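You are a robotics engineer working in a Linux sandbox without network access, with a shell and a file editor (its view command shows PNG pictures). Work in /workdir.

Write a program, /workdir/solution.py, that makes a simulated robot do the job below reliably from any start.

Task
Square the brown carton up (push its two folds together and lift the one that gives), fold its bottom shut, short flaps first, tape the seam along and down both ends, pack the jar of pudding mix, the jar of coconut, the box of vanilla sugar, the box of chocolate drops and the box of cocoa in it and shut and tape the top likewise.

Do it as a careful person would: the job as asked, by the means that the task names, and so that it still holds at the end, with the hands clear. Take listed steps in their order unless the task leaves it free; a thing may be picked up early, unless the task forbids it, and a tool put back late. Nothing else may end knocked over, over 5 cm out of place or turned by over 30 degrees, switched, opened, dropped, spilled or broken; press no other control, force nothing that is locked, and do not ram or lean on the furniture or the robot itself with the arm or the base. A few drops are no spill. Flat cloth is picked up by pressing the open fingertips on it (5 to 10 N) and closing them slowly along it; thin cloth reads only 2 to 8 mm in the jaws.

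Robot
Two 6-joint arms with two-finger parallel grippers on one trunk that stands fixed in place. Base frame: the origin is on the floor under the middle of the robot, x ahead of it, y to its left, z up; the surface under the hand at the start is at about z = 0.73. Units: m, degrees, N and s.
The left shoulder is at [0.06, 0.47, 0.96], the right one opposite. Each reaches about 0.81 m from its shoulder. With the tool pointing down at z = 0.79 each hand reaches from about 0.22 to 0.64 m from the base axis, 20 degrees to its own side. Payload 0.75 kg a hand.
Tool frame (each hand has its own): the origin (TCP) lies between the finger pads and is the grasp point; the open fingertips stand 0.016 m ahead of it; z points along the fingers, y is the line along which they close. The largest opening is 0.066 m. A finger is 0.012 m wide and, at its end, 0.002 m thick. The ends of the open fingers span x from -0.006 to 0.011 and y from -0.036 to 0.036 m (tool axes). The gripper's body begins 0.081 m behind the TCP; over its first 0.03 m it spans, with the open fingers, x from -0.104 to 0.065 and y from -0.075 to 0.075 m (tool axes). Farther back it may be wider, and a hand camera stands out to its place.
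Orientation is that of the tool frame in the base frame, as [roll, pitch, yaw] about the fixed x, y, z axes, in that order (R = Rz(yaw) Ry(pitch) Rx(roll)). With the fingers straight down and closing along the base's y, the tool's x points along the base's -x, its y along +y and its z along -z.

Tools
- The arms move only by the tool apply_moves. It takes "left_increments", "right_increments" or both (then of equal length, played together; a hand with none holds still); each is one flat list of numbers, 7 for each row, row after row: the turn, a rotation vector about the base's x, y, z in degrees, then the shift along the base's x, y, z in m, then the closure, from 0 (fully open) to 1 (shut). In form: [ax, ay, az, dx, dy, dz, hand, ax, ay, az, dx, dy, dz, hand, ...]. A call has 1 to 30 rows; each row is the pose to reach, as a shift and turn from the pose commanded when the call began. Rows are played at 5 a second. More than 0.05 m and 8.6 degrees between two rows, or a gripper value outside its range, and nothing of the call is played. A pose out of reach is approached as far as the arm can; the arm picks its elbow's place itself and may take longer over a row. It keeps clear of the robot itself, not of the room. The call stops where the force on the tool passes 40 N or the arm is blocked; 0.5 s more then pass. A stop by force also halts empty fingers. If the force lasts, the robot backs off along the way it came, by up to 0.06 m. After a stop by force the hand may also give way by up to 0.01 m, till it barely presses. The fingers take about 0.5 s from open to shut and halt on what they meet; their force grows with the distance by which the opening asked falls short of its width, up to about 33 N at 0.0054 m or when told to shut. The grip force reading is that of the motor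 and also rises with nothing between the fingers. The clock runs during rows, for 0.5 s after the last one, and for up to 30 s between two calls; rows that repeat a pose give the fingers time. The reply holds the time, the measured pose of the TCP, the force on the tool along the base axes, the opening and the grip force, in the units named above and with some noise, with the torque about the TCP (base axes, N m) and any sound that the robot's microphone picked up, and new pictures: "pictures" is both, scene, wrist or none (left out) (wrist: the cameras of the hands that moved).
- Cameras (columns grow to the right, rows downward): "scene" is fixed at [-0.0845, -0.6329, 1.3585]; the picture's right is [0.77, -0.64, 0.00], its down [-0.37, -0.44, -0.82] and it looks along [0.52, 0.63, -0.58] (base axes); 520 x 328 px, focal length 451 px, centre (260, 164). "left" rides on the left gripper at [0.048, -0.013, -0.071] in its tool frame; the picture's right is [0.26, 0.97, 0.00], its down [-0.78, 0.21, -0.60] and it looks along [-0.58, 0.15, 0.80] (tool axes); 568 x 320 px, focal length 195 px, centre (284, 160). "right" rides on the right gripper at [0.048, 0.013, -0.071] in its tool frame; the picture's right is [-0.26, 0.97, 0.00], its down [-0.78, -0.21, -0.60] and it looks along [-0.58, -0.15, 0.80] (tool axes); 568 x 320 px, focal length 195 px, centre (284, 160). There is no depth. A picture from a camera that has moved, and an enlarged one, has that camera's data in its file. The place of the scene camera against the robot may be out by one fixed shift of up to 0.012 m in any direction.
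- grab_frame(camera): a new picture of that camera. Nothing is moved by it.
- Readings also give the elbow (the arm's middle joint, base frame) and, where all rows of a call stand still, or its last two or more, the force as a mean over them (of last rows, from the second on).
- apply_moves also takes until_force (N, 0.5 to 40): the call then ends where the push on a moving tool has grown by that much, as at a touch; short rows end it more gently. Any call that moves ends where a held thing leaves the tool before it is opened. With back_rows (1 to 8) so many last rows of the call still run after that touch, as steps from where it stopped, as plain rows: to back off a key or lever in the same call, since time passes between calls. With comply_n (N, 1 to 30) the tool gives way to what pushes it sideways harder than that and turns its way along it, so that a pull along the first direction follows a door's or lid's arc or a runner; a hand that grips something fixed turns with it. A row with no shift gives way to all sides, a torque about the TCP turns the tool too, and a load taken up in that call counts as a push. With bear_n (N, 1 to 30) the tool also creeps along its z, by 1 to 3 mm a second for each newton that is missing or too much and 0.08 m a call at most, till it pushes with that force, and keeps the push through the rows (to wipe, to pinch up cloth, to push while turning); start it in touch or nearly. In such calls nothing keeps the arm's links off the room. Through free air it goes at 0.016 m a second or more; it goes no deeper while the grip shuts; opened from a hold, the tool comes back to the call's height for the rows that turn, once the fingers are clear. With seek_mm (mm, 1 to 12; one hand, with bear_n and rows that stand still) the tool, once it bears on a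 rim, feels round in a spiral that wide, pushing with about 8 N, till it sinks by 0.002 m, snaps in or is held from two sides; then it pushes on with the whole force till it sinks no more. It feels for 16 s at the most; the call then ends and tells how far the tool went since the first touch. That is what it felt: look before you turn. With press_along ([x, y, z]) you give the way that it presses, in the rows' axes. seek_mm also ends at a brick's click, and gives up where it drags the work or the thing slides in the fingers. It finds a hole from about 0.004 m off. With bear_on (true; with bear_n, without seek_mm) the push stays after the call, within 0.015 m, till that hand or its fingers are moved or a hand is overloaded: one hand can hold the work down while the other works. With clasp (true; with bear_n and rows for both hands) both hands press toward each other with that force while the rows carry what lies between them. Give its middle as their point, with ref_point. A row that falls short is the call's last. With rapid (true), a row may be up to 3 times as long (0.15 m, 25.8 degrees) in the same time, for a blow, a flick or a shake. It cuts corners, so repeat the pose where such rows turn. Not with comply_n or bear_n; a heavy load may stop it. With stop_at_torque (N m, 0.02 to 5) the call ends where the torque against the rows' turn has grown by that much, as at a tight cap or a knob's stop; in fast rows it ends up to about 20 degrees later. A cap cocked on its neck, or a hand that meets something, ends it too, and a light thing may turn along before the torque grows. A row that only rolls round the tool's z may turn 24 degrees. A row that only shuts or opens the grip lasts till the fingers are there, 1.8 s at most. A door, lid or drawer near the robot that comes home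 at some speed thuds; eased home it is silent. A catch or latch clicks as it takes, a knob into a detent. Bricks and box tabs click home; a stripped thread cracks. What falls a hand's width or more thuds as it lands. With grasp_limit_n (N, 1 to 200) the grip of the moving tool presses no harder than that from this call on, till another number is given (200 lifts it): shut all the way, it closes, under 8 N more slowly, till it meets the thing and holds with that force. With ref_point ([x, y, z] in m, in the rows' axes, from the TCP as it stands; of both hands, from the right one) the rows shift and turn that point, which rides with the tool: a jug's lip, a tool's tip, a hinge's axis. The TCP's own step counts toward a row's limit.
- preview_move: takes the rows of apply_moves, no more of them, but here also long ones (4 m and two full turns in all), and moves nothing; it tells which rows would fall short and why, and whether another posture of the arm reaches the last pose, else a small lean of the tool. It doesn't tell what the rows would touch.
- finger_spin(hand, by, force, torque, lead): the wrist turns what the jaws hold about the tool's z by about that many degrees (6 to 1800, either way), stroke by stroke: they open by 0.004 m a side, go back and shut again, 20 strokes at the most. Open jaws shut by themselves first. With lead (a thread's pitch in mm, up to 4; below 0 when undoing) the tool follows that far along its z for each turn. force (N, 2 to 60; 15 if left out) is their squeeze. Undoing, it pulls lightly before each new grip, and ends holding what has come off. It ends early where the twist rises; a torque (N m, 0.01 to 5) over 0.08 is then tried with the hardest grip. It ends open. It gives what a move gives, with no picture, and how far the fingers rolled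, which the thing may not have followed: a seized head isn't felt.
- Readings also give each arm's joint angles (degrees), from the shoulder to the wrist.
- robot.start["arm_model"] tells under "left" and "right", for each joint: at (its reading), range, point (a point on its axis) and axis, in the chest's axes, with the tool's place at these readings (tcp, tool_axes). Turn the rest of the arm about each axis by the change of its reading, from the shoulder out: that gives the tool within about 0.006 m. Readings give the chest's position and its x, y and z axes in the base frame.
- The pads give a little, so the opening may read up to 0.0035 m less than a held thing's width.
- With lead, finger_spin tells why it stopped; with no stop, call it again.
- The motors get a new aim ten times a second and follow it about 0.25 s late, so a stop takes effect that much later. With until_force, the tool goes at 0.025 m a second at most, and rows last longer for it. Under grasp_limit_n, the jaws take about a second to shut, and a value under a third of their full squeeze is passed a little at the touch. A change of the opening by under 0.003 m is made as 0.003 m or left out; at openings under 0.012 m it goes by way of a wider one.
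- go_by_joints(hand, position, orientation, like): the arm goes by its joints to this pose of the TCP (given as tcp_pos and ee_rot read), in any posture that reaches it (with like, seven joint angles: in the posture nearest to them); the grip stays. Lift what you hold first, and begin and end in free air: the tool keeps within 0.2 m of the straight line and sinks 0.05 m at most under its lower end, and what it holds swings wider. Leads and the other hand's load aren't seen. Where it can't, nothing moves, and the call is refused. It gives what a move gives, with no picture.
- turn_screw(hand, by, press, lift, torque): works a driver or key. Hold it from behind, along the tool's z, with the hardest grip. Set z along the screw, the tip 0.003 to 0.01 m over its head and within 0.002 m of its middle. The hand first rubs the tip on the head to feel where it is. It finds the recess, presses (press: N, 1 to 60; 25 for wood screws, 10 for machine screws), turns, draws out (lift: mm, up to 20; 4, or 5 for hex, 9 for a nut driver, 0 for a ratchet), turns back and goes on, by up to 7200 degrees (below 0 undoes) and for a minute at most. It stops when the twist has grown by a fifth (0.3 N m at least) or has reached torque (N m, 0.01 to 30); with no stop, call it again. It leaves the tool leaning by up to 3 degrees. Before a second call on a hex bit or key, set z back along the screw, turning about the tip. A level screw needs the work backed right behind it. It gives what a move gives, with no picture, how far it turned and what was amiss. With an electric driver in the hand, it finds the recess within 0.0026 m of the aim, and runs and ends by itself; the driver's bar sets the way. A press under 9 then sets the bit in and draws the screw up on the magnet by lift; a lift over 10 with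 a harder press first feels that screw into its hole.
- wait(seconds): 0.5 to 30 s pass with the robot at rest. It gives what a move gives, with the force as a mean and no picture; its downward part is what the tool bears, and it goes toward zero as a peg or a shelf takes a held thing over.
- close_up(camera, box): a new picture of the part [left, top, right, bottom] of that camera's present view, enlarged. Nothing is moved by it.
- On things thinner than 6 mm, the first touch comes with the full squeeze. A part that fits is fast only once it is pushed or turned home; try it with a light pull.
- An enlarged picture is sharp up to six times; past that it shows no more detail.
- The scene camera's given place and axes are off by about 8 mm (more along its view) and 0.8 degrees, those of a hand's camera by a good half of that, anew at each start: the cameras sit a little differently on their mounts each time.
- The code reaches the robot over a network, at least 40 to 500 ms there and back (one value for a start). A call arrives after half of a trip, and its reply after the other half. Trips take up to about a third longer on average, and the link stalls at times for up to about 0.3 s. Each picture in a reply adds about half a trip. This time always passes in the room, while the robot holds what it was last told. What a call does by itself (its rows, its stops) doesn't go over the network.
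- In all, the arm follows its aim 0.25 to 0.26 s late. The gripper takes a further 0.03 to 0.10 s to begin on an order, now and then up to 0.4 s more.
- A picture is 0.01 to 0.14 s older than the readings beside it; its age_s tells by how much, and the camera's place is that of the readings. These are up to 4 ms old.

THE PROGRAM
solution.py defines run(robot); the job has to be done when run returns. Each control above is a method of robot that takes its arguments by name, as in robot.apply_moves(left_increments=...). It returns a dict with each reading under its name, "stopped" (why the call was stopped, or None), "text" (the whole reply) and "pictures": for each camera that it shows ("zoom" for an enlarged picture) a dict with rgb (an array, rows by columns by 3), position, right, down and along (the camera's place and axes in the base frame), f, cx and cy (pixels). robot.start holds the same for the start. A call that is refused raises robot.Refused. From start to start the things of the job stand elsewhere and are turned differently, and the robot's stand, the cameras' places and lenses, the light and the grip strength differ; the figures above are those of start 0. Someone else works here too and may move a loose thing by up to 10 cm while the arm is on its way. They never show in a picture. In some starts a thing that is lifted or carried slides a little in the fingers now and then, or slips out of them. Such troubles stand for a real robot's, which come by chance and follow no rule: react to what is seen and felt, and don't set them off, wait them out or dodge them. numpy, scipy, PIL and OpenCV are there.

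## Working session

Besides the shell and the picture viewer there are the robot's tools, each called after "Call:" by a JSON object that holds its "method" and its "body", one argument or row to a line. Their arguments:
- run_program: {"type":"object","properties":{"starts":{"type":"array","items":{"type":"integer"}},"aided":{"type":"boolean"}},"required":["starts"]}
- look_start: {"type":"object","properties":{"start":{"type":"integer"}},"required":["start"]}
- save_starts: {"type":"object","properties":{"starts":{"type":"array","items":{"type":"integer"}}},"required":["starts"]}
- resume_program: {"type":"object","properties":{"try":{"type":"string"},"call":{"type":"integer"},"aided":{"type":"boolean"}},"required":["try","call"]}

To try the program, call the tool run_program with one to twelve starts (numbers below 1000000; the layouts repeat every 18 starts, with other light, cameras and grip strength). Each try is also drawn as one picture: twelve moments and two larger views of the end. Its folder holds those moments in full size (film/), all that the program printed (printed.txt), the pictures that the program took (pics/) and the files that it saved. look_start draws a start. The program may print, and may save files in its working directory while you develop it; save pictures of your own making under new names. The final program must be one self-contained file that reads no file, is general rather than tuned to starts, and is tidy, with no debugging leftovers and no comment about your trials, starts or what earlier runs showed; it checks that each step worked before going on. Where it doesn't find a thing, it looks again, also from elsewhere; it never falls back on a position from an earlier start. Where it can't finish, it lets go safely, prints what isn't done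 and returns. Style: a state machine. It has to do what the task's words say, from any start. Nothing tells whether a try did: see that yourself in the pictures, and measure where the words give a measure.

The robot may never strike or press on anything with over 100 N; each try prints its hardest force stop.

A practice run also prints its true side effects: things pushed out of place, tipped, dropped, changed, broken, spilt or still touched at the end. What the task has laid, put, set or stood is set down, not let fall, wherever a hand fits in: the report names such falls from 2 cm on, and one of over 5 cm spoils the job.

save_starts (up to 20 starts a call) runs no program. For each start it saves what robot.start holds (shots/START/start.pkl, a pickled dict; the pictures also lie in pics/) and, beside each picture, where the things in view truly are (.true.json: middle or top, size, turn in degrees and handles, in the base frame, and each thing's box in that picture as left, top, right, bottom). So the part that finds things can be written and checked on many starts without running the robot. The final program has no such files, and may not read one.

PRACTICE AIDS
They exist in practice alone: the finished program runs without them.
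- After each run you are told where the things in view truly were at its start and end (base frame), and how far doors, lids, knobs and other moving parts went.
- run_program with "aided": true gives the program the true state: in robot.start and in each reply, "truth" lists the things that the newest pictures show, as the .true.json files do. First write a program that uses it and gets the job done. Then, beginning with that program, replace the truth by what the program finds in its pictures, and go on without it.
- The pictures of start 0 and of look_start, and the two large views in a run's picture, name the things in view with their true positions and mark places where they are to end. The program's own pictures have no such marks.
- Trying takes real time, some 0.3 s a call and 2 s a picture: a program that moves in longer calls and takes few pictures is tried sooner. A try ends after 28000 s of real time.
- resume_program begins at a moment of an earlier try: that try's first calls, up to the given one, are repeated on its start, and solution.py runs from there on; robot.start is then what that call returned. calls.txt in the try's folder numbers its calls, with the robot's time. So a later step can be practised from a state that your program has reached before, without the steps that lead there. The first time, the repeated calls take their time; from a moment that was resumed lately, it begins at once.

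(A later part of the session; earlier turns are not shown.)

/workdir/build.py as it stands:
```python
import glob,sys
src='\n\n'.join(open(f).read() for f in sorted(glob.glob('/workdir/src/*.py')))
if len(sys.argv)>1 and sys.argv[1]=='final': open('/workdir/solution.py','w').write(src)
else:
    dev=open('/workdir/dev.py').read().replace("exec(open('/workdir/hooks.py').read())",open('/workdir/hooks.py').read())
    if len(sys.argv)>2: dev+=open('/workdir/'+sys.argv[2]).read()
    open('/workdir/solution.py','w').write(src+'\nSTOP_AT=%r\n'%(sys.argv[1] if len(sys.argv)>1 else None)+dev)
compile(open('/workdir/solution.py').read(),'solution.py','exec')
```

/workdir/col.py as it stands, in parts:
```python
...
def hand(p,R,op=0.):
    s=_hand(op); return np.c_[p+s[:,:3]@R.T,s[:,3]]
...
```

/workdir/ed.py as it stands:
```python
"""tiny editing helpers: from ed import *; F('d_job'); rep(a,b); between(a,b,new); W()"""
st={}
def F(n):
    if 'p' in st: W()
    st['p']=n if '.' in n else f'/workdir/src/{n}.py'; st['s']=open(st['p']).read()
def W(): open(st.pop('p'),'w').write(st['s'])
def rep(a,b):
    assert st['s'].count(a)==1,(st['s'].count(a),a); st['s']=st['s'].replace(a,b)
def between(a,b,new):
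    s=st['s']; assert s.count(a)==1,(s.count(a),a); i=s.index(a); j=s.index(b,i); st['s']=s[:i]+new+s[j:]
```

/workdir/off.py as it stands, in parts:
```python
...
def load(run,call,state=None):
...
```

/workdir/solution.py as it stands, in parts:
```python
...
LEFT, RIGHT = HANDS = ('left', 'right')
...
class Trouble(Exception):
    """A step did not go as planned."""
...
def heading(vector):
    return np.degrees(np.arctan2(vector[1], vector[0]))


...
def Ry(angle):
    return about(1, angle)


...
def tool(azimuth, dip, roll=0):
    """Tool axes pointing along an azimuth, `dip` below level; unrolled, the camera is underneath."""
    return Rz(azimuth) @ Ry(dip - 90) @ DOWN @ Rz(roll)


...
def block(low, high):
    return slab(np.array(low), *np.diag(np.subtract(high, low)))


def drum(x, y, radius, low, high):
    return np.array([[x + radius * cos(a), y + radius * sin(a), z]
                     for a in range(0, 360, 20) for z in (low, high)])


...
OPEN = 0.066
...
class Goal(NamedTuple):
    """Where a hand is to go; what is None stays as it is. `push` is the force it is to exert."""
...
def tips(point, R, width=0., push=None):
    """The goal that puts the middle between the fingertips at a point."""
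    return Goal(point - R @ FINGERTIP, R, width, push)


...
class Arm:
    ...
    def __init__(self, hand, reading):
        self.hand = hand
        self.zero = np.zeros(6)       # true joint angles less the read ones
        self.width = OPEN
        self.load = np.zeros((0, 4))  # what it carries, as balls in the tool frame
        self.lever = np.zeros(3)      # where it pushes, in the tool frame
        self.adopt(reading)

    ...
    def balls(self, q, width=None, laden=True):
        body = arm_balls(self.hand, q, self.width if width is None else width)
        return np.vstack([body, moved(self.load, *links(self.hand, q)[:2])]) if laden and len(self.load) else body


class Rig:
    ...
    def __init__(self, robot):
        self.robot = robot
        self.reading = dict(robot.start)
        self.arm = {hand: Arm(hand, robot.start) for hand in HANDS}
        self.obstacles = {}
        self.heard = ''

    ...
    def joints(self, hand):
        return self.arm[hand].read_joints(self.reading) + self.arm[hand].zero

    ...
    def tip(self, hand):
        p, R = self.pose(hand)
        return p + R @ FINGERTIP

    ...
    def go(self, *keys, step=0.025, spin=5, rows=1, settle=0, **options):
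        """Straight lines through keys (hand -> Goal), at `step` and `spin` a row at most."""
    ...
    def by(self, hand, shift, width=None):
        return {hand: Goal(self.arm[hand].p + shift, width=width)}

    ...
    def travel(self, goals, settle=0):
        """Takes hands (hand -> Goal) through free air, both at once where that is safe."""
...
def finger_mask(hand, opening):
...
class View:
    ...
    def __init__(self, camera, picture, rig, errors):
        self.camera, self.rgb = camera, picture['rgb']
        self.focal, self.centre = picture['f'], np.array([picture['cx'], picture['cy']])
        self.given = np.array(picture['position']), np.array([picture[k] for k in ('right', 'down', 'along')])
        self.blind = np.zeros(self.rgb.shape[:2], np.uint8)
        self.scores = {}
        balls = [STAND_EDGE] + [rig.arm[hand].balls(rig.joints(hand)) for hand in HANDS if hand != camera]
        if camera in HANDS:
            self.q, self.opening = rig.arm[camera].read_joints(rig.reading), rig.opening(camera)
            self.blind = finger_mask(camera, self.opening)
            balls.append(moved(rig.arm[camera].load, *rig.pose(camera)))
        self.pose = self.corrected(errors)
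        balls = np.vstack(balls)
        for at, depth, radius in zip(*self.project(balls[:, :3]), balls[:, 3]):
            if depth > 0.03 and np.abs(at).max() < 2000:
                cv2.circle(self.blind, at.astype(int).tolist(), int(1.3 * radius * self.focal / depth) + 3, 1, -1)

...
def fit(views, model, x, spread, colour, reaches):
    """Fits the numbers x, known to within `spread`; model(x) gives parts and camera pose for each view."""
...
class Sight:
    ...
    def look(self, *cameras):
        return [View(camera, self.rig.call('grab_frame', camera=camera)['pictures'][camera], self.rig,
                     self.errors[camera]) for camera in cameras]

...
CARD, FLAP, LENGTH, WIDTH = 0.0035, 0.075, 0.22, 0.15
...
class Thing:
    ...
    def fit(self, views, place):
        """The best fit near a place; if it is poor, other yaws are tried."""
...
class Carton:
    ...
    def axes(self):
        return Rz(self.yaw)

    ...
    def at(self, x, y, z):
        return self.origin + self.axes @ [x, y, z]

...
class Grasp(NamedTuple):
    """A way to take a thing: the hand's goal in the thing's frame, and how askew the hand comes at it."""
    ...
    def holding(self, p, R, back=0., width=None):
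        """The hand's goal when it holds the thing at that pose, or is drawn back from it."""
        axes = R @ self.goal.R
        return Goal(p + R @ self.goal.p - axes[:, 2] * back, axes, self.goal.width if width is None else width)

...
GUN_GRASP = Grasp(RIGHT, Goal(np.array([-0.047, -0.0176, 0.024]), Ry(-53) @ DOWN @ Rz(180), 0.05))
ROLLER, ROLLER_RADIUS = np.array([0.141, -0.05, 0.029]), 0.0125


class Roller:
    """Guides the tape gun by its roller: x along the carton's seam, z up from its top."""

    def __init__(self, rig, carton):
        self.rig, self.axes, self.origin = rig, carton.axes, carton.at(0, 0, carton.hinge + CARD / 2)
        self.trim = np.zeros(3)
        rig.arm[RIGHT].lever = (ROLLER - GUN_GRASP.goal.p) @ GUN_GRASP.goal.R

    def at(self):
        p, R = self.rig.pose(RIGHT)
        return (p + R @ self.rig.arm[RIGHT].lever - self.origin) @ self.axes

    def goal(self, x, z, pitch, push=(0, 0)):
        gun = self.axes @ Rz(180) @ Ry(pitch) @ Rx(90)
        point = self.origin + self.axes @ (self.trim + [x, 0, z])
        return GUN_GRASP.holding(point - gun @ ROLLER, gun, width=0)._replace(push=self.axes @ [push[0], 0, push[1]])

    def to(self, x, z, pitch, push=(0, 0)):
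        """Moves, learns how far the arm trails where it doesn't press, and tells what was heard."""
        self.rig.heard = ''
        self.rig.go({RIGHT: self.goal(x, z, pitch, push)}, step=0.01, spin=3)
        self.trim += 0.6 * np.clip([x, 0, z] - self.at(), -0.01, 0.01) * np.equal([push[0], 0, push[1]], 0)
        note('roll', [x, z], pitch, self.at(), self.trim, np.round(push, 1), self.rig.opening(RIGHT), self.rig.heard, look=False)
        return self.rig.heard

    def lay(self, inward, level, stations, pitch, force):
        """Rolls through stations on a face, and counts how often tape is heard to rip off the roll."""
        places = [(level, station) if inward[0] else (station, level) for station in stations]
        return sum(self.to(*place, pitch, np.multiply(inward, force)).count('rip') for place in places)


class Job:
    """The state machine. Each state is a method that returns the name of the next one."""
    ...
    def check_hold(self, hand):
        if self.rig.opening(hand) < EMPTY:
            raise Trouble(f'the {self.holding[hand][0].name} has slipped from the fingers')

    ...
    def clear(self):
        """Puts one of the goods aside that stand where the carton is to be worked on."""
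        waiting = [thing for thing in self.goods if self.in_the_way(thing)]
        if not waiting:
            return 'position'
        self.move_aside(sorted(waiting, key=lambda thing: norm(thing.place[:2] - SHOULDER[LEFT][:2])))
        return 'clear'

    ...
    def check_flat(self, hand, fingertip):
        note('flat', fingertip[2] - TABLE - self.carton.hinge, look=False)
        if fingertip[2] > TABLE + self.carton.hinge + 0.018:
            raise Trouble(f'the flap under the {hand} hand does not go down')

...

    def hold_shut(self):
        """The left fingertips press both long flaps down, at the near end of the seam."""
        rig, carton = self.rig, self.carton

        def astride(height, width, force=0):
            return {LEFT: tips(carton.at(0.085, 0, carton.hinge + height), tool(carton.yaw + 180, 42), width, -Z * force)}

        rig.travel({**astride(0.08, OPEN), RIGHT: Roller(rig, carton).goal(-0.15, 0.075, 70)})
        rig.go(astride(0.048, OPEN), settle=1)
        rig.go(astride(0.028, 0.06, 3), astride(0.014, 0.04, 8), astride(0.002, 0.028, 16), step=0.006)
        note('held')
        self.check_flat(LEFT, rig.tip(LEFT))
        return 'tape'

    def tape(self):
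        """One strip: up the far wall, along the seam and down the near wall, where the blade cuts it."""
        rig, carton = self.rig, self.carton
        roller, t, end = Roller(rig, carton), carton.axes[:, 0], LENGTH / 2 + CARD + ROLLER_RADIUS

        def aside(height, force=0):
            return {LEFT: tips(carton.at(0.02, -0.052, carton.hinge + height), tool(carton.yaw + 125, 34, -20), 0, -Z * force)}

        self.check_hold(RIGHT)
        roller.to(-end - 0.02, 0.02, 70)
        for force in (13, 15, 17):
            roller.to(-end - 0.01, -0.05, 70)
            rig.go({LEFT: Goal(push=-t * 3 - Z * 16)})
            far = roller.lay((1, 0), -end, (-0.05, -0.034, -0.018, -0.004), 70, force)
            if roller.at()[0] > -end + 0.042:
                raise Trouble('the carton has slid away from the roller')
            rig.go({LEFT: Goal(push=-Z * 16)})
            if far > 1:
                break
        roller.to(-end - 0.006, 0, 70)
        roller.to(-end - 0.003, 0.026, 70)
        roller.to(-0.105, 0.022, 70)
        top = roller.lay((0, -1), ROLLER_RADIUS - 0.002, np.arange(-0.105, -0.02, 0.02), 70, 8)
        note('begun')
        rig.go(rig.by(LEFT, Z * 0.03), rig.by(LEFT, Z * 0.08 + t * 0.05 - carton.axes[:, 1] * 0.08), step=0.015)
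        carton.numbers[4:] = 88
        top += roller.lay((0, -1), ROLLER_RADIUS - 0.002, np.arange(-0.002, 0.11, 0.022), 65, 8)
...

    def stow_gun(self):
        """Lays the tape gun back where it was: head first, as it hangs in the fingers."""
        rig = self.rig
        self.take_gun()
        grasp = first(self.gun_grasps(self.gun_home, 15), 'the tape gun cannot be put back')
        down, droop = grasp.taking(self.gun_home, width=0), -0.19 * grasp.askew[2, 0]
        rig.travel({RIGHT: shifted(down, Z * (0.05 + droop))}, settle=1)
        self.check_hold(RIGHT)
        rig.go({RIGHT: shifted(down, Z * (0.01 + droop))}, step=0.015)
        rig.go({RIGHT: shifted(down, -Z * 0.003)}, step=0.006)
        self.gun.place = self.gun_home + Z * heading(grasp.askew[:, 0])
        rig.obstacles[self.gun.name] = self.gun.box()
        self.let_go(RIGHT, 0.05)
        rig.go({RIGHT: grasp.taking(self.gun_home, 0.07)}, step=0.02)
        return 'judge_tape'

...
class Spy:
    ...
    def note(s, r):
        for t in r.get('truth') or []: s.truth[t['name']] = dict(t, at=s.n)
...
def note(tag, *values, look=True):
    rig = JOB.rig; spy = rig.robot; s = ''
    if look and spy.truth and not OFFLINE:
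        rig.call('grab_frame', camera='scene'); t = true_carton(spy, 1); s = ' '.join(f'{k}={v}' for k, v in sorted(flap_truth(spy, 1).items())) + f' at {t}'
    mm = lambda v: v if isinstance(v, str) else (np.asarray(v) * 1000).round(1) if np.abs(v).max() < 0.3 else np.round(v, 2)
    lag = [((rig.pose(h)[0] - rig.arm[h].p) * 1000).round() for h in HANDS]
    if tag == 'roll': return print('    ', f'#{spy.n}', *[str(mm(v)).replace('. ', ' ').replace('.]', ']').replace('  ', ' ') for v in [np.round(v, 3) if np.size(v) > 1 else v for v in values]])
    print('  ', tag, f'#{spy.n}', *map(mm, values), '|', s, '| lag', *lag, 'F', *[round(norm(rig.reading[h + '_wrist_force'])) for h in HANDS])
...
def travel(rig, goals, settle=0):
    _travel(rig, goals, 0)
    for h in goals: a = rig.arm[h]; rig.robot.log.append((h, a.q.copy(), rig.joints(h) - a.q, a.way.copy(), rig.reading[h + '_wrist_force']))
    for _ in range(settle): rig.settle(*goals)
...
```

```bash
cd /workdir && cp -r src src_082 && python - <<'E'
from ed import *
F('c_vis')
rep("[rig.arm[hand].balls(rig.joints(hand)) for hand in HANDS if hand != camera]","[rig.arm[hand].balls(rig.joints(hand), laden=False) for hand in HANDS if hand != camera]")
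F('d_job')
rep('''ROLLER, ROLLER_RADIUS = np.array([0.141, -0.05, 0.029]), 0.0125
''','''ROLLER, ROLLER_RADIUS = np.array([0.141, -0.05, 0.029]), 0.0125
# The tape on the gun: its roll, and the band from there round the roller.
GUN_TAPE = [drum(0.033, 0.01, 0.053, 0.005, 0.053),
            np.vstack([drum(*ROLLER[:2], ROLLER_RADIUS, 0.005, 0.053), block([0.07, -0.02, 0.005], [0.08, 0, 0.053])])]
''')
rep('''    def __init__(self, rig, carton):
        self.rig, self.axes, self.origin = rig, carton.axes, carton.at(0, 0, carton.hinge + CARD / 2)
        self.trim = np.zeros(3)
        rig.arm[RIGHT].lever = (ROLLER - GUN_GRASP.goal.p) @ GUN_GRASP.goal.R
''','''    def __init__(self, rig, carton, grasp):
        self.rig, self.axes, self.origin = rig, carton.axes, carton.at(0, 0, carton.hinge + CARD / 2)
        self.grasp, self.trim = grasp, np.zeros(3)
        rig.arm[RIGHT].lever = (ROLLER - grasp.goal.p) @ grasp.goal.R
''')
rep("return GUN_GRASP.holding(point - gun @ ROLLER, gun, width=0)","return self.grasp.holding(point - gun @ ROLLER, gun, width=0)")
between('''    def hold_shut(self):''','''    def stow_gun(self):''','''    def hold_shut(self):
        """The left fingertips press both long flaps down, and with them the carton."""
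        rig, carton = self.rig, self.carton

        def astride(height, width, force=0):
            return {LEFT: tips(carton.at(0.04, 0, carton.hinge + height), tool(carton.yaw + 180, 40), width, -Z * force)}

        rig.travel({**astride(0.08, OPEN), RIGHT: Roller(rig, carton, GUN_GRASP).goal(-0.15, 0.085, 70)})
        self.check_hold(RIGHT)
        self.gauge_gun()
        rig.go(astride(0.048, OPEN), settle=1)
        rig.go(astride(0.028, 0.06, 3), astride(0.014, 0.04, 8), astride(0.002, 0.028, 16), step=0.006)
        note('held')
        self.check_flat(LEFT, rig.tip(LEFT))
        return 'tape'

    def gauge_gun(self):
        """Sees with the left hand's camera how the tape gun has settled in the right hand."""
        views, (p, R) = self.sight.look(LEFT), self.rig.pose(RIGHT)

        def held(x):
            return Goal(GUN_GRASP.goal.p + [x[0], 0, x[1]], Ry(x[2]) @ GUN_GRASP.goal.R)

        def model(x):
            goal = held(x)
            return [([p + (part - goal.p) @ goal.R @ R.T for part in GUN_TAPE], views[0].pose)]

        found = max((fit(views, model, [0, 0, swing], [0.003, 0.005, 5], 'tape', [14, 9, 6, 4, 3]) for swing in (2, 9, -4)),
                    key=lambda found: found.quality)
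        note('gauged', found.x[:2], found.x[2], found.quality * 100, look=False)
        if found.quality < 0.4:
            raise Trouble('the tape on the gun is not to be seen')
        self.holding[RIGHT] = self.gun, Grasp(RIGHT, held(found.x))

    def tape(self):
        """One strip: up the far wall, along the seam and down the near wall, where the blade cuts it."""
        rig, carton = self.rig, self.carton
        roller, t, end = Roller(rig, carton, self.holding[RIGHT][1]), carton.axes[:, 0], LENGTH / 2 + CARD + ROLLER_RADIUS

        def aside(height, force=0):
            return {LEFT: tips(carton.at(0.02, -0.052, carton.hinge + height), tool(carton.yaw + 125, 34, -20), 0, -Z * force)}

        self.check_hold(RIGHT)
        roller.to(-end - 0.02, 0.02, 70)
        for force in (9, 12):
            roller.to(-end - 0.01, -0.055, 70)
            far = roller.lay((1, 0), -end, (-0.056, -0.038, -0.02, -0.002), 70, force)
            given = np.clip(roller.at()[0] + end - 0.006, 0, 0.04)
            if far > 1:
                break
        roller.to(-end - 0.006, 0, 70)
        roller.to(-end - 0.003, 0.026, 70)
        for landing in np.array([-0.1, -0.085]) + given:
            trim = roller.trim.copy()
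            roller.to(landing, 0.022, 70)
            top = roller.lay((0, -1), ROLLER_RADIUS - 0.002, (landing, landing + 0.018), 70, 8)
            if roller.at()[0] > landing + 0.009:
                break
            roller.trim = trim
            roller.to(landing - 0.004, 0.028, 70)
        else:
            raise Trouble('the roller is caught at the edge')
        top += roller.lay((0, -1), ROLLER_RADIUS - 0.002, np.linspace(landing + 0.018, -0.025, 3)[1:], 70, 8)
        note('begun')
        rig.go(rig.by(LEFT, Z * 0.03), rig.by(LEFT, Z * 0.08 + t * 0.095 - carton.axes[:, 1] * 0.08), step=0.015)
        carton.numbers[4:] = 88
        top += roller.lay((0, -1), ROLLER_RADIUS - 0.002, np.arange(-0.002, 0.11, 0.022), 65, 8)
        rig.travel(aside(0.04))
        rig.go(aside(0.01), aside(0.002, 16), step=0.008)
        roller.to(0.112, 0.024, 60)
        for beyond in (0.008, 0.022):
            roller.to(end + beyond + 0.004, 0.02, 30)
            roller.to(end + beyond, -0.008, 30)
            if roller.at()[2] < 0:
                break
        else:
            raise Trouble('the roller does not go down the near wall')
        near = roller.lay((-1, 0), end - 0.004, (-0.006, -0.024, -0.042, -0.06), 30, 8)
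        roller.to(end - 0.004, -0.06, 52, (-8, 0))
        roller.to(end + 0.025, -0.05, 45)
        roller.to(end + 0.03, 0.08, 45)
        rig.go(rig.by(LEFT, Z * 0.06))
        note('taped', [far, top, near])
        if min(far, near) < 2 or top < 6:
            raise Trouble('the tape has not taken everywhere')
        self.strips += 1
        return 'stow_gun'

''')
W()
E
python build.py tip_over && cat > t60.py <<'E'
import pickle,sys,types
import solution as S
from solution import *
S.note=lambda *a,**k:print(*a)
for f in sys.argv[1:]:
  for tag,views,pose,carton,t,g,rd in pickle.load(open(f,'rb')):
    v=views[1]; v.blind=finger_mask(LEFT,v.opening)
    job=types.SimpleNamespace(sight=types.SimpleNamespace(look=lambda h:[v]),rig=types.SimpleNamespace(pose=lambda h:pose),holding={},gun=None)
    try: Job.gauge_gun(job)
    except Trouble as e: print(e); continue
    gl=job.holding[RIGHT][1].goal; G=pose[1]@gl.R.T; c=pose[0]+G@(Z*0.029-gl.p); print('   centre err',((c-g['centre'])@G*1000).round(1),'yaw',heading(G[:,0]).round(1),g['yaw'],'tilt',np.degrees(np.arccos(G[2,2])).round(1),g['tilt'])
E
python t60.py runs/084_start31/gun.pkl
```

```text
gauged [-0.001 -0.001] 2.852096073083752 54.23728813559322
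   centre err [-2.9  5.3 -2.9] yaw -28.7 -28.0 tilt 90.3 91
gauged [-0.001 -0.001] 2.9431464186169163 53.62318840579711
   centre err [-1.9  5.5 -3.1] yaw -30.6 -30.0 tilt 89.6 90
```

```bash
cd /workdir && cat > t61.py <<'E'
import pickle,sys,types
import solution as S
from solution import *
R_=[]
S.note=lambda *a,**k:R_.append(a[1:])
sh=pickle.load(open('runs/084_start31/gun.pkl','rb'))
for bx,by,lo,hi in ((0.075,-0.01,0.005,0.053),(0.08,0.02,0.005,0.053),(0.075,0.04,0.005,0.053),(0.08,0.02,0.006,0.054),(0.08,0.02,0.007,0.051),(0.085,0.0,0.005,0.053)):
  S.GUN_TAPE=[drum(0.033,0.01,0.053,lo,hi),np.vstack([drum(0.141,-0.05,0.0125,lo,hi),[[bx,by,lo],[bx,by,hi]]])]
  R_.clear()
  for tag,views,pose,carton,t,g,rd in sh:
    v=views[1]; v.blind=finger_mask(LEFT,v.opening)
    job=types.SimpleNamespace(sight=types.SimpleNamespace(look=lambda h:[v]),rig=types.SimpleNamespace(pose=lambda h:pose),holding={},gun=None)
    try: Job.gauge_gun(job)
    except Trouble as e: pass
  print(bx,by,lo,hi,[((r[0]*1000).round(1),round(r[1],1),round(r[2])) for r in R_])
E
python t61.py | sed 's/np.float64//g; s/array//g'
```

```text
0.075 -0.01 0.005 0.053 [(([-1.1, -0.3]), (3.3), 55), (([-1.5, -0.6]), (3.1), 52)]
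0.08 0.02 0.005 0.053 [(([-1.1, -0.9]), (3.0), 53), (([-2.5, -1.1]), (2.9), 57)]
0.075 0.04 0.005 0.053 [(([-1.2, -0.9]), (3.0), 55), (([-2.6, -1.1]), (2.9), 60)]
0.08 0.02 0.006 0.054 [(([-1.1, -0.2]), (2.9), 53), (([-2.5, -0.4]), (2.8), 55)]
0.08 0.02 0.007 0.051 [(([-1. , -0.1]), (3.8), 54), (([-1.8, -0.4]), (3.6), 52)]
0.085 0.0 0.005 0.053 [(([-1.1, -1.7]), (2.6), 54), (([-2.4, -1.2]), (2.9), 54)]
```

```bash
cd /workdir && python - <<'E'
from ed import *
F('d_job')
rep("block([0.07, -0.02, 0.005], [0.08, 0, 0.053])])]","[0.08, 0.02, 0.005], [0.08, 0.02, 0.053]])]")
rep('''        rig.travel({**astride(0.08, OPEN), RIGHT: Roller(rig, carton, GUN_GRASP).goal(-0.15, 0.085, 70)})
        self.check_hold(RIGHT)
        self.gauge_gun()
''','''        for height in (0.085, 0.125):
            rig.travel({**astride(0.08, OPEN), RIGHT: Roller(rig, carton, GUN_GRASP).goal(-0.15, height, 70)})
            self.check_hold(RIGHT)
            if self.gauge_gun():
                break
''')
rep('''        if found.quality < 0.4:
            raise Trouble('the tape on the gun is not to be seen')
        self.holding[RIGHT] = self.gun, Grasp(RIGHT, held(found.x))
''','''        seen = found.quality > 0.3
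        self.holding[RIGHT] = self.gun, Grasp(RIGHT, held(found.x)) if seen else GUN_GRASP
        return seen
''')
W()
E
python build.py tip_over; sed -n 190,222p runs/082_start24/log.txt | cut -c1-260; echo; sed -n 146,166p runs/082_start34/log.txt | cut -c1-260
```

```text
   grip #488 53.0 [0.3 0.  0.7] |  | lag [ 1. -1. -1.] [-2.  3. -3.] F 6 1
   measured #495 upright q 0.75/1 [0.367 0.028] [141.   1.   0.   0. -44. -39.] err [-0.1 -0.7 -0.5] bB=90.0 bT=-43.1 fT=-42.5 lB=89.8 rT=0.6 w=92.0
   lowered #499 53.0 | bB=90.0 bT=-43.1 fB=90.1 fT=-42.5 lB=89.8 rB=89.8 w=92.0 at [  0.367   0.028 141.587   0.066] | lag [-1.  0. -1.] [-2.  3. -3.] F 8 1
   packed (-0.067, -0.037, 232, -27, -3) | mix [-79.  35.  40.] 70 tilt 0; coconut [-67. -39.  40.] -8 tilt 0 [  0.367   0.029 141.628   0.021]
== pack call 505 t 984 real 1755 cpu 23
   sees #507 box of vanilla sugar True q 0.53/24 moved [-0. -0.  3.] err [ 2. -1.] 2.4 tilt 0
   grip #511 38.7 [0.3 0.  1.5] |  | lag [-0.  0. -1.] [-2.  3. -4.] F 12 1
   STOP call 513 stopped in row 9 (left hand): the held thing left the tool; the commanded pose is now the measured one
pack: stopped in row 9 (left hand): the held thing left the tool; the commanded pose is now the measured one
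== recover call 514 t 1002 real 1785 cpu 23
   sees #522 box of vanilla sugar True q 0.00/19 moved [11. 39. 30.] err [ 1. -2.] -0.2 tilt 0
== pack call 523 t 1013 real 1802 cpu 24
   sees #526 box of vanilla sugar True q 0.87/1 moved [0. 0. 0.] err [ 1. -2.] -0.1 tilt 0
   grip #529 38.5 [ 1.  -0.   1.7] |  | lag [-2. -0. -2.] [ 1. -2. -2.] F 8 2
   measured #535 upright q 0.83/1 [0.366 0.027] [141.   2.   2.  -1. -43. -43.] err [-1.1 -1.8 -0.2] bT=-43.1 fB=90.1 fT=-42.5 lB=89.7 rT=0.6 w=92.0
   lowered #539 38.5 | bB=90.0 fB=90.1 fT=-42.5 lB=89.7 rB=89.8 w=92.0 at [  0.368   0.028 141.599   0.055] | lag [-0.  1. -2.] [ 1. -2. -2.] F 7 1
   packed (-0.007, 0.028, 230, 6, -5) | mix [-83.  39.  40.] 74 tilt 0; coconut [-66. -39.  40.] -8 tilt 0; sugar [-3. 26. 23.] 50 tilt 3 [  0.369   0.026 142.305   0.024]
== pack call 545 t 1046 real 1870 cpu 24
   sees #548 box of chocolate drops True q 1.00/1 moved [ 3.  0. -0.] err [ 1. -2.] 0.1 tilt 0
   grip #552 44.2 [ 0.5 -0.   0.3] |  | lag [-1. -0. -0.] [ 1. -2. -2.] F 8 1
   measured #558 upright q 0.88/1 [0.37  0.025] [142.   2.   1.  -1. -44. -46.] err [ 0.5 -1.4 -0.5] bB=90.0 bT=-43.1 fB=90.0 fT=-42.5 rB=89.7 rT=0.6 w=92.0
   lowered #562 44.2 | bB=90.0 bT=-43.1 fB=90.0 fT=-42.5 lB=89.7 rB=89.7 rT=0.6 w=92.0 at [  0.369   0.026 142.217   0.079] | lag [ 0. -0.  1.] [ 1. -2. -2.] F 10 1
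   packed (0.057, -0.005, 139, 9, -5) | mix [-83.  38.  40.] 74 tilt 0; coconut [-66. -39.  40.] -8 tilt 0; sugar [-3. 25. 23.] 50 tilt 3; drops [55. -7. 26.] -41 tilt 0 [  0.369   0.026 142.288   0.063]
== pack call 568 t 1081 real 1934 cpu 24
   sees #571 box of cocoa True q 1.00/1 moved [ 2. -0.  0.] err [ 0. -2.] 0.3 tilt 0
   grip #575 44.2 [ 2.1 -0.   2.7] |  | lag [-2.  0. -3.] [ 1. -2. -2.] F 7 1
   measured #581 upright q 0.83/1 [0.37  0.024] [142.   2.   0.   2. -43. -45.] err [ 1.3 -2.4 -0. ] bB=90.0 bT=-43.1 fT=-42.4 rB=89.7 rT=0.6 w=92.0
   lowered #585 44.2 | bB=90.0 bT=-43.1 fB=90.0 lB=89.7 rB=89.7 rT=0.6 w=92.0 at [  0.369   0.026 142.082   0.085] | lag [-0. -1.  3.] [ 1. -2. -2.] F 9 1
   packed (0.005, -0.035, 230, -3, 3) | mix [-82.  39.  40.] 75 tilt 0; coconut [-67. -38.  40.] -8 tilt 0; sugar [-6. 36. 24.] 39 tilt 3; drops [55. -6. 26.] -41 tilt 0; cocoa [  0. -31.  36.] 49 tilt 5 [  0.37    0.036 141.207   0.063]
== pack call 591 t 1116 real 1999 cpu 25
== fold_shorts call 592 t 1117 real 2000 cpu 25
   measured #596 upright q 0.86/1 [0.371 0.033] [141.   2.  -0.   2. -43. -43.] err [ 1.3 -2.9 -0.1] bT=-43.0 fB=90.0 fT=-42.3 rB=89.7 rT=0.6 w=92.0
   merit #596 42.0 right |  | lag [-1. -0.  0.] [ 0. -2. -1.] F 15 8

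   packed (-0.007, 0.028, 230, 6, -5) | mix [-84.  36.  40.] 52 tilt 0; coconut [-69. -41.  40.] 57 tilt 0; sugar [-5. 23. 23.] 50 tilt 3 [  0.367   0.018 136.843   0.002]
== pack call 430 t 704 real 1155 cpu 22
   sees #433 box of chocolate drops True q 0.99/1 moved [0. 2. 0.] err [-2.  7.] 0.6 tilt 0
   grip #437 44.4 [ 3.8 -0.   1. ] |  | lag [-3. -3. -0.] [-0.  0. 12.] F 5 1
   STOP call 438 stopped in row 5 (left hand): the held thing left the tool; the commanded pose is now the measured one
pack: stopped in row 5 (left hand): the held thing left the tool; the commanded pose is now the measured one
== recover call 439 t 717 real 1173 cpu 22
   sees #447 box of chocolate drops True q 0.95/1 moved [-8. -3.  5.] err [-2.  7.] 1.0 tilt 0
== pack call 448 t 725 real 1185 cpu 22
   sees #451 box of chocolate drops True q 0.97/1 moved [ 1.  0. -0.] err [-1.  7.] 0.9 tilt 0
   grip #455 44.4 [ 3.5 -0.  -0.9] |  | lag [-1. -4.  1.] [-1. -2. -4.] F 7 2
   measured #461 upright q 0.84/1 [0.374 0.026] [137.  -3.  -1.  -2. -47. -44.] err [6.5 7.6 0.1] bB=90.0 bT=-42.5 fB=90.1 fT=-44.5 lT=-1.1 rB=89.8 rT=0.7 w=88.0
   lowered #465 44.4 | bB=90.0 bT=-42.5 fB=90.1 fT=-44.5 lB=89.7 rB=89.7 rT=0.7 w=88.0 at [  0.367   0.018 136.812   0.079] | lag [ 0. -1.  4.] [-1. -2. -5.] F 11 2
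   packed (0.057, -0.005, 139, 9, -5) | mix [-84.  37.  40.] 52 tilt 0; coconut [-69. -41.  40.] 57 tilt 0; sugar [-5. 23. 23.] 50 tilt 3; drops [55. -8. 26.] -41 tilt 0 [  0.368   0.018 136.866   0.038]
== pack call 471 t 750 real 1230 cpu 22
   sees #474 box of cocoa True q 0.91/1 moved [-1.  2. -0.] err [-4.  7.] 0.5 tilt 0
   grip #478 44.4 [ 1.5 -0.   0.8] |  | lag [-1. -1. -1.] [-1. -2. -6.] F 6 2
   measured #484 upright q 0.86/1 [0.375 0.025] [137.  -3.  -0.  -1. -46. -44.] err [7.  7.  0.5] bB=90.0 bT=-42.5 fT=-44.5 lT=-1.1 rB=89.7 rT=0.7 w=88.0
   lowered #488 44.4 | bB=90.0 bT=-42.4 fB=90.0 lB=89.7 rB=89.7 rT=0.7 w=88.0 at [  0.368   0.019 136.636   0.06 ] | lag [ 0. -2.  7.] [-1. -2. -7.] F 8 2
   packed (0.005, -0.035, 230, -3, 3) | mix [-85.  38.  40.] 52 tilt 0; coconut [-69. -41.  40.] 57 tilt 0; sugar [-8. 29. 23.] 47 tilt 3; drops [54. -8. 26.] -41 tilt 0; cocoa [  1. -33.  34.] 50 tilt 0 [  0.37    0.028 135.151   0.06 ]
== pack call 494 t 778 real 1277 cpu 23
```

Call:
{"method": "resume_program", "body": {
  "try": "082_start31",
  "call": 274,
  "aided": true
}}

```text
start 31: the program ran to its end; ended at 601 s after 62 calls; force stops 0; side effects: none; picture: runs/085_start31/film.png
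truly, at the start (base frame, m): brown carton middle [0.357, -0.221, 0.732], turned -65.0 degrees; jar of pudding mix middle [0.447, 0.21, 0.763], turned 8.0 degrees; brown carton inside top [0.316, -0.24, 0.808], turned -65.0 degrees; jar of coconut middle [0.365, 0.203, 0.763], turned 172.0 degrees; box of vanilla sugar middle [0.324, -0.023, 0.748], turned 168.0 degrees; box of chocolate drops middle [0.446, 0.015, 0.749], turned 99.0 degrees; box of cocoa middle [0.564, 0.204, 0.761], turned -123.0 degrees; brown carton back wall middle [0.42, -0.357, 0.741], turned to 178.0 degrees (shut 90.0, open 0.0); brown carton back top flap middle [0.501, -0.32, 0.741], turned to 0.0 degrees (shut 90.0, open 0.0); brown carton front top flap middle [0.437, -0.184, 0.732], turned to 0.0 degrees (shut 90.0, open 0.0); brown carton back bottom flap middle [0.339, -0.395, 0.741], turned to 0.0 degrees (shut 90.0, open 0.0); brown carton left top flap middle [0.419, -0.154, 0.738], turned to 0.0 degrees (shut 90.0, open 0.0); brown carton left wall middle [0.342, -0.189, 0.738], turned to 2.0 degrees (shut 90.0, open 0.0); brown carton front bottom flap middle [0.276, -0.259, 0.732], turned to 0.0 degrees (shut 90.0, open 0.0); brown carton left bottom flap middle [0.265, -0.225, 0.738], turned to 0.0 degrees (shut 90.0, open 0.0); red tape gun middle [0.446, -0.644, 0.759], turned -1.0 degrees
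truly, at the end (base frame, m): brown carton middle [0.371, -0.216, 0.856], turned -28.0 degrees; brown carton inside top [0.408, -0.148, 0.901], turned -28.0 degrees; jar of coconut middle [0.441, 0.323, 0.763], turned -169.0 degrees; box of vanilla sugar middle [0.321, 0.303, 0.748], turned -162.0 degrees; box of chocolate drops middle [0.542, 0.363, 0.749], turned 136.0 degrees; box of cocoa middle [0.459, 0.584, 0.761], turned -80.0 degrees; brown carton left bottom flap middle [0.345, -0.116, 0.903], turned to 90.0 degrees (shut 90.0, open 0.0); brown carton front bottom flap middle [0.389, -0.182, 0.907], turned to 90.2 degrees (shut 90.0, open 0.0); brown carton back bottom flap middle [0.431, -0.117, 0.907], turned to 90.3 degrees (shut 90.0, open 0.0); brown carton left wall middle [0.312, -0.096, 0.856], turned to 87.5 degrees (shut 90.0, open 0.0); brown carton back wall middle [0.45, -0.084, 0.856], turned to 92.5 degrees (shut 90.0, open 0.0); brown carton right bottom flap middle [0.476, -0.184, 0.903], turned to 90.0 degrees (shut 90.0, open 0.0); brown carton front top flap middle [0.371, -0.216, 0.768], turned to -0.0 degrees (shut 90.0, open 0.0); brown carton left top flap middle [0.312, -0.096, 0.772], turned to -0.3 degrees (shut 90.0, open 0.0); brown carton back top flap middle [0.449, -0.085, 0.768], turned to 1.3 degrees (shut 90.0, open 0.0)
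truly, parts that move: brown carton back wall turns from 90 (shut) to 0 (open) degrees: 178 at the start, 45 to 178 on the way, 92.5 at the end; brown carton back top flap turns from 90 (shut) to 0 (open) degrees: 0 at the start, -0.1 to 3.8 on the way, 1.3 at the end; brown carton front top flap turns from 90 (shut) to 0 (open) degrees: 0 at the start, -2.6 to 1.8 on the way, -0 at the end; brown carton back bottom flap turns from 90 (shut) to 0 (open) degrees: 0 at the start, -11 to 90.5 on the way, 90.3 at the end; brown carton left top flap turns from 90 (shut) to 0 (open) degrees: 0 at the start, -0.4 to 0 on the way, -0.3 at the end; brown carton left wall turns from 90 (shut) to 0 (open) degrees: 2 at the start, 2 to 135 on the way, 87.5 at the end; brown carton front bottom flap turns from 90 (shut) to 0 (open) degrees: 0 at the start, -4.1 to 90.4 on the way, 90.2 at the end; brown carton left bottom flap turns from 90 (shut) to 0 (open) degrees: 0 at the start, -10.2 to 131.9 on the way, 90 at the end
```

```bash
cd /workdir; cat runs/085_start31/log.txt | cut -c1-170 | head -70
```

```text
checkpoint distance [ 0.088 18.008] clock 496.7
== hold_shut call 275 t 498 real 3 cpu 1
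   gauged #278 [-1.  -1.8] 3.68 70.15 |  | lag [ 1. -3. -0.] [ 0. -0. -6.] F 3 24
   held #282 | bB=90.3 fB=90.3 lB=90.0 rB=90.0 w=87.5 at [  0.413  -0.154 149.91    0.058] | lag [-0.  0.  5.] [ 1.  0. -6.] F 31 18
   flat #282 7.3 |  | lag [-0.  0.  5.] [ 1.  0. -6.] F 31 18
   gun off (gun axes) [-1.5 -5.5  7. ] -40.0 87 model -31 89 fresh 0
== tape call 284 t 515 real 54 cpu 1
     #285 [-146  20] 70 [-144  4  9] [-1 -2 6] [0 0] 21.7 
     #286 [-136 -55] 70 [-134  0 -57] [-3 -2 7] [0 0] 21.7 
     #287 [-126 -56] 70 [-119  0 -60] [-3 -3 9] [9 0] 22.3 
     #288 [-126 -38] 70 [-107  -1 -44] [-3 -2 13] [9 0] 22.3 
     #289 [-126 -20] 70 [-107  -2 -24] [-3 -1 15] [9 0] 22.3 heard: rip
     #290 [-126  -2] 70 [-106  -3  -0] [-3 0 14] [9 0] 22.3 heard: rip
     #291 [-132  0] 70 [-130  3  7] [-4 -1 10] [0 0] 21.9 
     #292 [-129  26] 70 [-130  1  29] [-3 -2 8] [0 0] 21.9 
     #293 [-86 22] 70 [-87  1 19] [-2 -2 10] [0 0] 21.9 
     #294 [-86 10] 70 [-84  2 14] [-3 -4 10] [ 0 -8] 21.9 heard: rip
     #295 [-68 10] 70 [-72  3 14] [-1 -5 10] [ 0 -8] 21.7 
     #296 [-47 10] 70 [-48  1 14] [-0 -6 10] [ 0 -8] 21.7 heard: rip
     #297 [-25 10] 70 [-25 -0 14] [-0 -6 10] [ 0 -8] 21.7 heard: rip
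   begun #298 | bB=90.3 fB=90.3 fT=1.0 lB=90.1 rB=90.1 w=87.5 at [  0.409  -0.151 151.28    0.044] | lag [-1.  1.  5.] [-0. -3. -6.] F 22 15
     #300 [-2 10] 65 [-1 -1 14] [-1 -5 10] [ 0 -8] 21.7 heard: rip
     #301 [20 10] 65 [19 0 14] [-0 -5 10] [ 0 -8] 21.7 heard: rip
     #302 [42 10] 65 [41 1 14] [ 1 -6 10] [ 0 -8] 21.7 heard: rip
     #303 [64 10] 65 [65 1 14] [-0 -6 10] [ 0 -8] 21.7 heard: rip
     #304 [86 10] 65 [84 -3 14] [ 1 -5 10] [ 0 -8] 21.7 heard: rip
     #305 [108 10] 65 [108 -0 14] [ 1 -4 10] [ 0 -8] 21.7 heard: rip
     #308 [112 24] 60 [117 -2 27] [-2 -3 8] [0 0] 21.7 
     #309 [138 20] 30 [139 -0 21] [-2 -3 7] [0 0] 21.7 
     #310 [134 -8] 30 [132  1 -8] [-1 -3 8] [0 0] 21.7 
     #311 [122 -6] 30 [120  1 -5] [-1 -4 7] [-8 0] 22.6 heard: rip
     #312 [122 -24] 30 [118  1 -21] [-1 -4 5] [-8 0] 22.9 
     #313 [122 -42] 30 [118  0 -39] [-1 -5 3] [-8 0] 22.9 heard: rip
     #314 [122 -60] 30 [117  1 -58] [-1 -5 2] [-8 0] 22.9 
     #315 [122 -60] 52 [120 -3 -55] [-1 -3 -1] [-8 0] 23.2 
     #316 [151 -50] 45 [152 -1 -57] [-2 -2 3] [0 0] 22.6 
     #317 [156 80] 45 [157 -1 71] [-2 -2 8] [0 0] 22.6 heard: snap
   taped #319 [2 9 2] | bB=90.3 bT=1.3 fB=90.2 lB=90.0 rB=90.0 w=87.5 at [  0.41   -0.15  151.514   0.054] | lag [2. 2. 1.] [ -2.   1. -10.] F 7 11
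   gun off (gun axes) [-1.5 -9.6  7.2] -28.0 90 model -25 92 fresh 0
== stow_gun call 321 t 569 real 214 cpu 2
== judge_tape call 330 t 591 real 270 cpu 2
   measured #335 bottom up q 0.86/1 [ 0.417 -0.151] [152.   1.  87.  86.  90.  86.] err [ 6.8 -1.4  0.1] bB=90.3 bT=1.3 fB=90.2 lB=90.0 rB=90.0 w=87.5
   share #335 95.0 |  | lag [-1. -2.  5.] [ 0. -1. -0.] F 7 7
== END tip_over call 336 t 601 real 289 cpu 2
```

```bash
cd /workdir
for d in runs/082_start*; do echo -n "${d#*start}: "; grep -E "^   held" $d/log.txt | sed -E 's/.*at \[ *(\S+) +(\S+).* F ([0-9]+) .*/\1,\2:\3/' | tr '\n' ' '; echo; done; sed -n 168,190p runs/082_start28/log.txt | cut -c1-200; grep -hE -A3 "== tip_over" runs/082_start*/log.txt | grep best | cut -c1-50 | tr '\n' ' '
```

```text
19: 0.416,-0.154:23 0.411,-0.157:20 
21: 0.404,-0.143:25 0.404,-0.149:21 
24: 0.417,-0.132:22 0.431,-0.138:25 0.412,-0.133:21 
25: 0.401,-0.15:22 0.392,-0.142:26 0.388,-0.136:25 0.404,-0.159:22 0.399,-0.157:21 
27: 0.418,-0.13:23 0.415,-0.138:21 
28: 0.404,-0.134:24 0.401,-0.117:22 
29: 0.416,-0.132:25 0.413,-0.14:22 
30: 0.407,-0.135:23 0.377,-0.12:24 0.411,-0.148:22 
31: 0.413,-0.152:22 0.405,-0.147:24 0.404,-0.142:23 0.392,-0.133:23 
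32: 0.414,-0.156:26 0.417,-0.153:20 
34: 0.407,-0.136:26 0.408,-0.141:21 
35: 0.415,-0.153:22 0.42,-0.16:23 
   measured #415 bottom up q 0.73/1 [ 0.405 -0.117] [141.   1.  89.  89.  88.  89.] err [ 4.4 -0.6  0.8] bB=90.3 bT=1.0 fB=90.2 lB=90.0 lT=-0.6 rB=90.0 w=88.6
   share #415 100.0 |  | lag [ 1. -1.  7.] [-1. -0. -1.] F 15 9
== tip_over call 416 t 808 real 1321 cpu 21
   best #416 27.63 40 -30 -1 |  | lag [ 0. -1.  7.] [ 0. -0.  2.] F 13 6
   best #416 -1101.5 10 -60 1 |  | lag [ 0. -1.  7.] [ 0. -0.  2.] F 13 6
tip_over: the right arm cannot reach its goal
== recover call 417 t 810 real 1323 cpu 21
== judge_rest call 420 t 813 real 1327 cpu 21
   measured #424 bottom up q 0.73/1 [ 0.405 -0.117] [141.   1.  88.  89.  88.  89.] err [ 4.  -0.   0.8] bB=90.3 bT=1.0 fB=90.2 lB=90.0 lT=-0.6 rB=90.0 w=88.6
== tip_over call 425 t 817 real 1334 cpu 21
   best #425 27.8 40 -30 -1 |  | lag [-0.  0. -2.] [-1. -0. -1.] F 16 4
   best #425 -1101.5 10 -60 1 |  | lag [-0.  0. -2.] [-1. -0. -1.] F 16 4
tip_over: the right arm cannot reach its goal
== recover call 426 t 819 real 1336 cpu 22
== judge_rest call 429 t 822 real 1340 cpu 22
   measured #433 bottom up q 0.72/1 [ 0.405 -0.117] [141.   1.  89.  90.  88.  89.] err [ 4.4 -0.4  0.9] bB=90.3 bT=1.0 fB=90.2 lB=90.0 lT=-0.6 rB=90.0 w=88.6
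== tip_over call 434 t 826 real 1348 cpu 22
   best #434 27.75 40 -30 -1 |  | lag [ 1. -0.  2.] [0. 0. 1.] F 12 7
   best #434 -1101.5 10 -60 1 |  | lag [ 1. -0.  2.] [0. 0. 1.] F 12 7
tip_over: the right arm cannot follow its path
== recover call 436 t 834 real 1359 cpu 23
   SHORT call 437 right hand out of reach, approached as far as the arm can: row 5 (row 5: the arm would meet the robot's body; short by 0.008 m and 0.0 degrees)
recover: a pose was out of reach
   best #349 30.16 30 -30 -1 |  | lag [-2. -0.  5.    best #349 37.5 10 -60 1 |  | lag [-2. -0.  5.]     best #325 30.0 40 -30 -1 |  | lag [-1. -0.  5.]    best #325 37.5 10 -60 1 |  | lag [-1. -0.  5.]     best #410 30.0 40 -30 -1 |  | lag [-1. -1.  7.]    best #410 37.5 10 -60 1 |  | lag [-1. -1.  7.]     best #521 32.5 30 -30 -1 |  | lag [1. 0. 4.] [-    best #521 37.5 10 -60 1 |  | lag [1. 0. 4.] [-1    best #337 30.0 40 -30 -1 |  | lag [-0.  1.  4.]    best #337 37.5 10 -60 1 |  | lag [-0.  1.  4.]     best #416 27.63 40 -30 -1 |  | lag [ 0. -1.  7.    best #416 -1101.5 10 -60 1 |  | lag [ 0. -1.  7    best #425 27.8 40 -30 -1 |  | lag [-0.  0. -2.]    best #425 -1101.5 10 -60 1 |  | lag [-0.  0. -2    best #434 27.75 40 -30 -1 |  | lag [ 1. -0.  2.    best #434 -1101.5 10 -60 1 |  | lag [ 1. -0.  2    best #330 31.78 30 -30 -1 |  | lag [-0. -1.  3.    best #330 37.5 10 -60 1 |  | lag [-0. -1.  3.]     best #442 32.5 30 -30 -1 |  | lag [0. 0. 4.] [-    best #442 32.31 10 -60 1 |  | lag [0. 0. 4.] [-    best #355 30.0 40 -30 -1 |  | lag [-2. -3.  4.]    best #355 37.5 10 -60 1 |  | lag [-2. -3.  4.]     best #313 30.0 40 -30 -1 |  | lag [1. 2. 5.] [0    best #313 37.5 10 -60 1 |  | lag [1. 2. 5.] [0.    best #360 28.58 40 -30 -1 |  | lag [-0. -2.  7.    best #360 37.5 10 -60 1 |  | lag [-0. -2.  7.]  
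```

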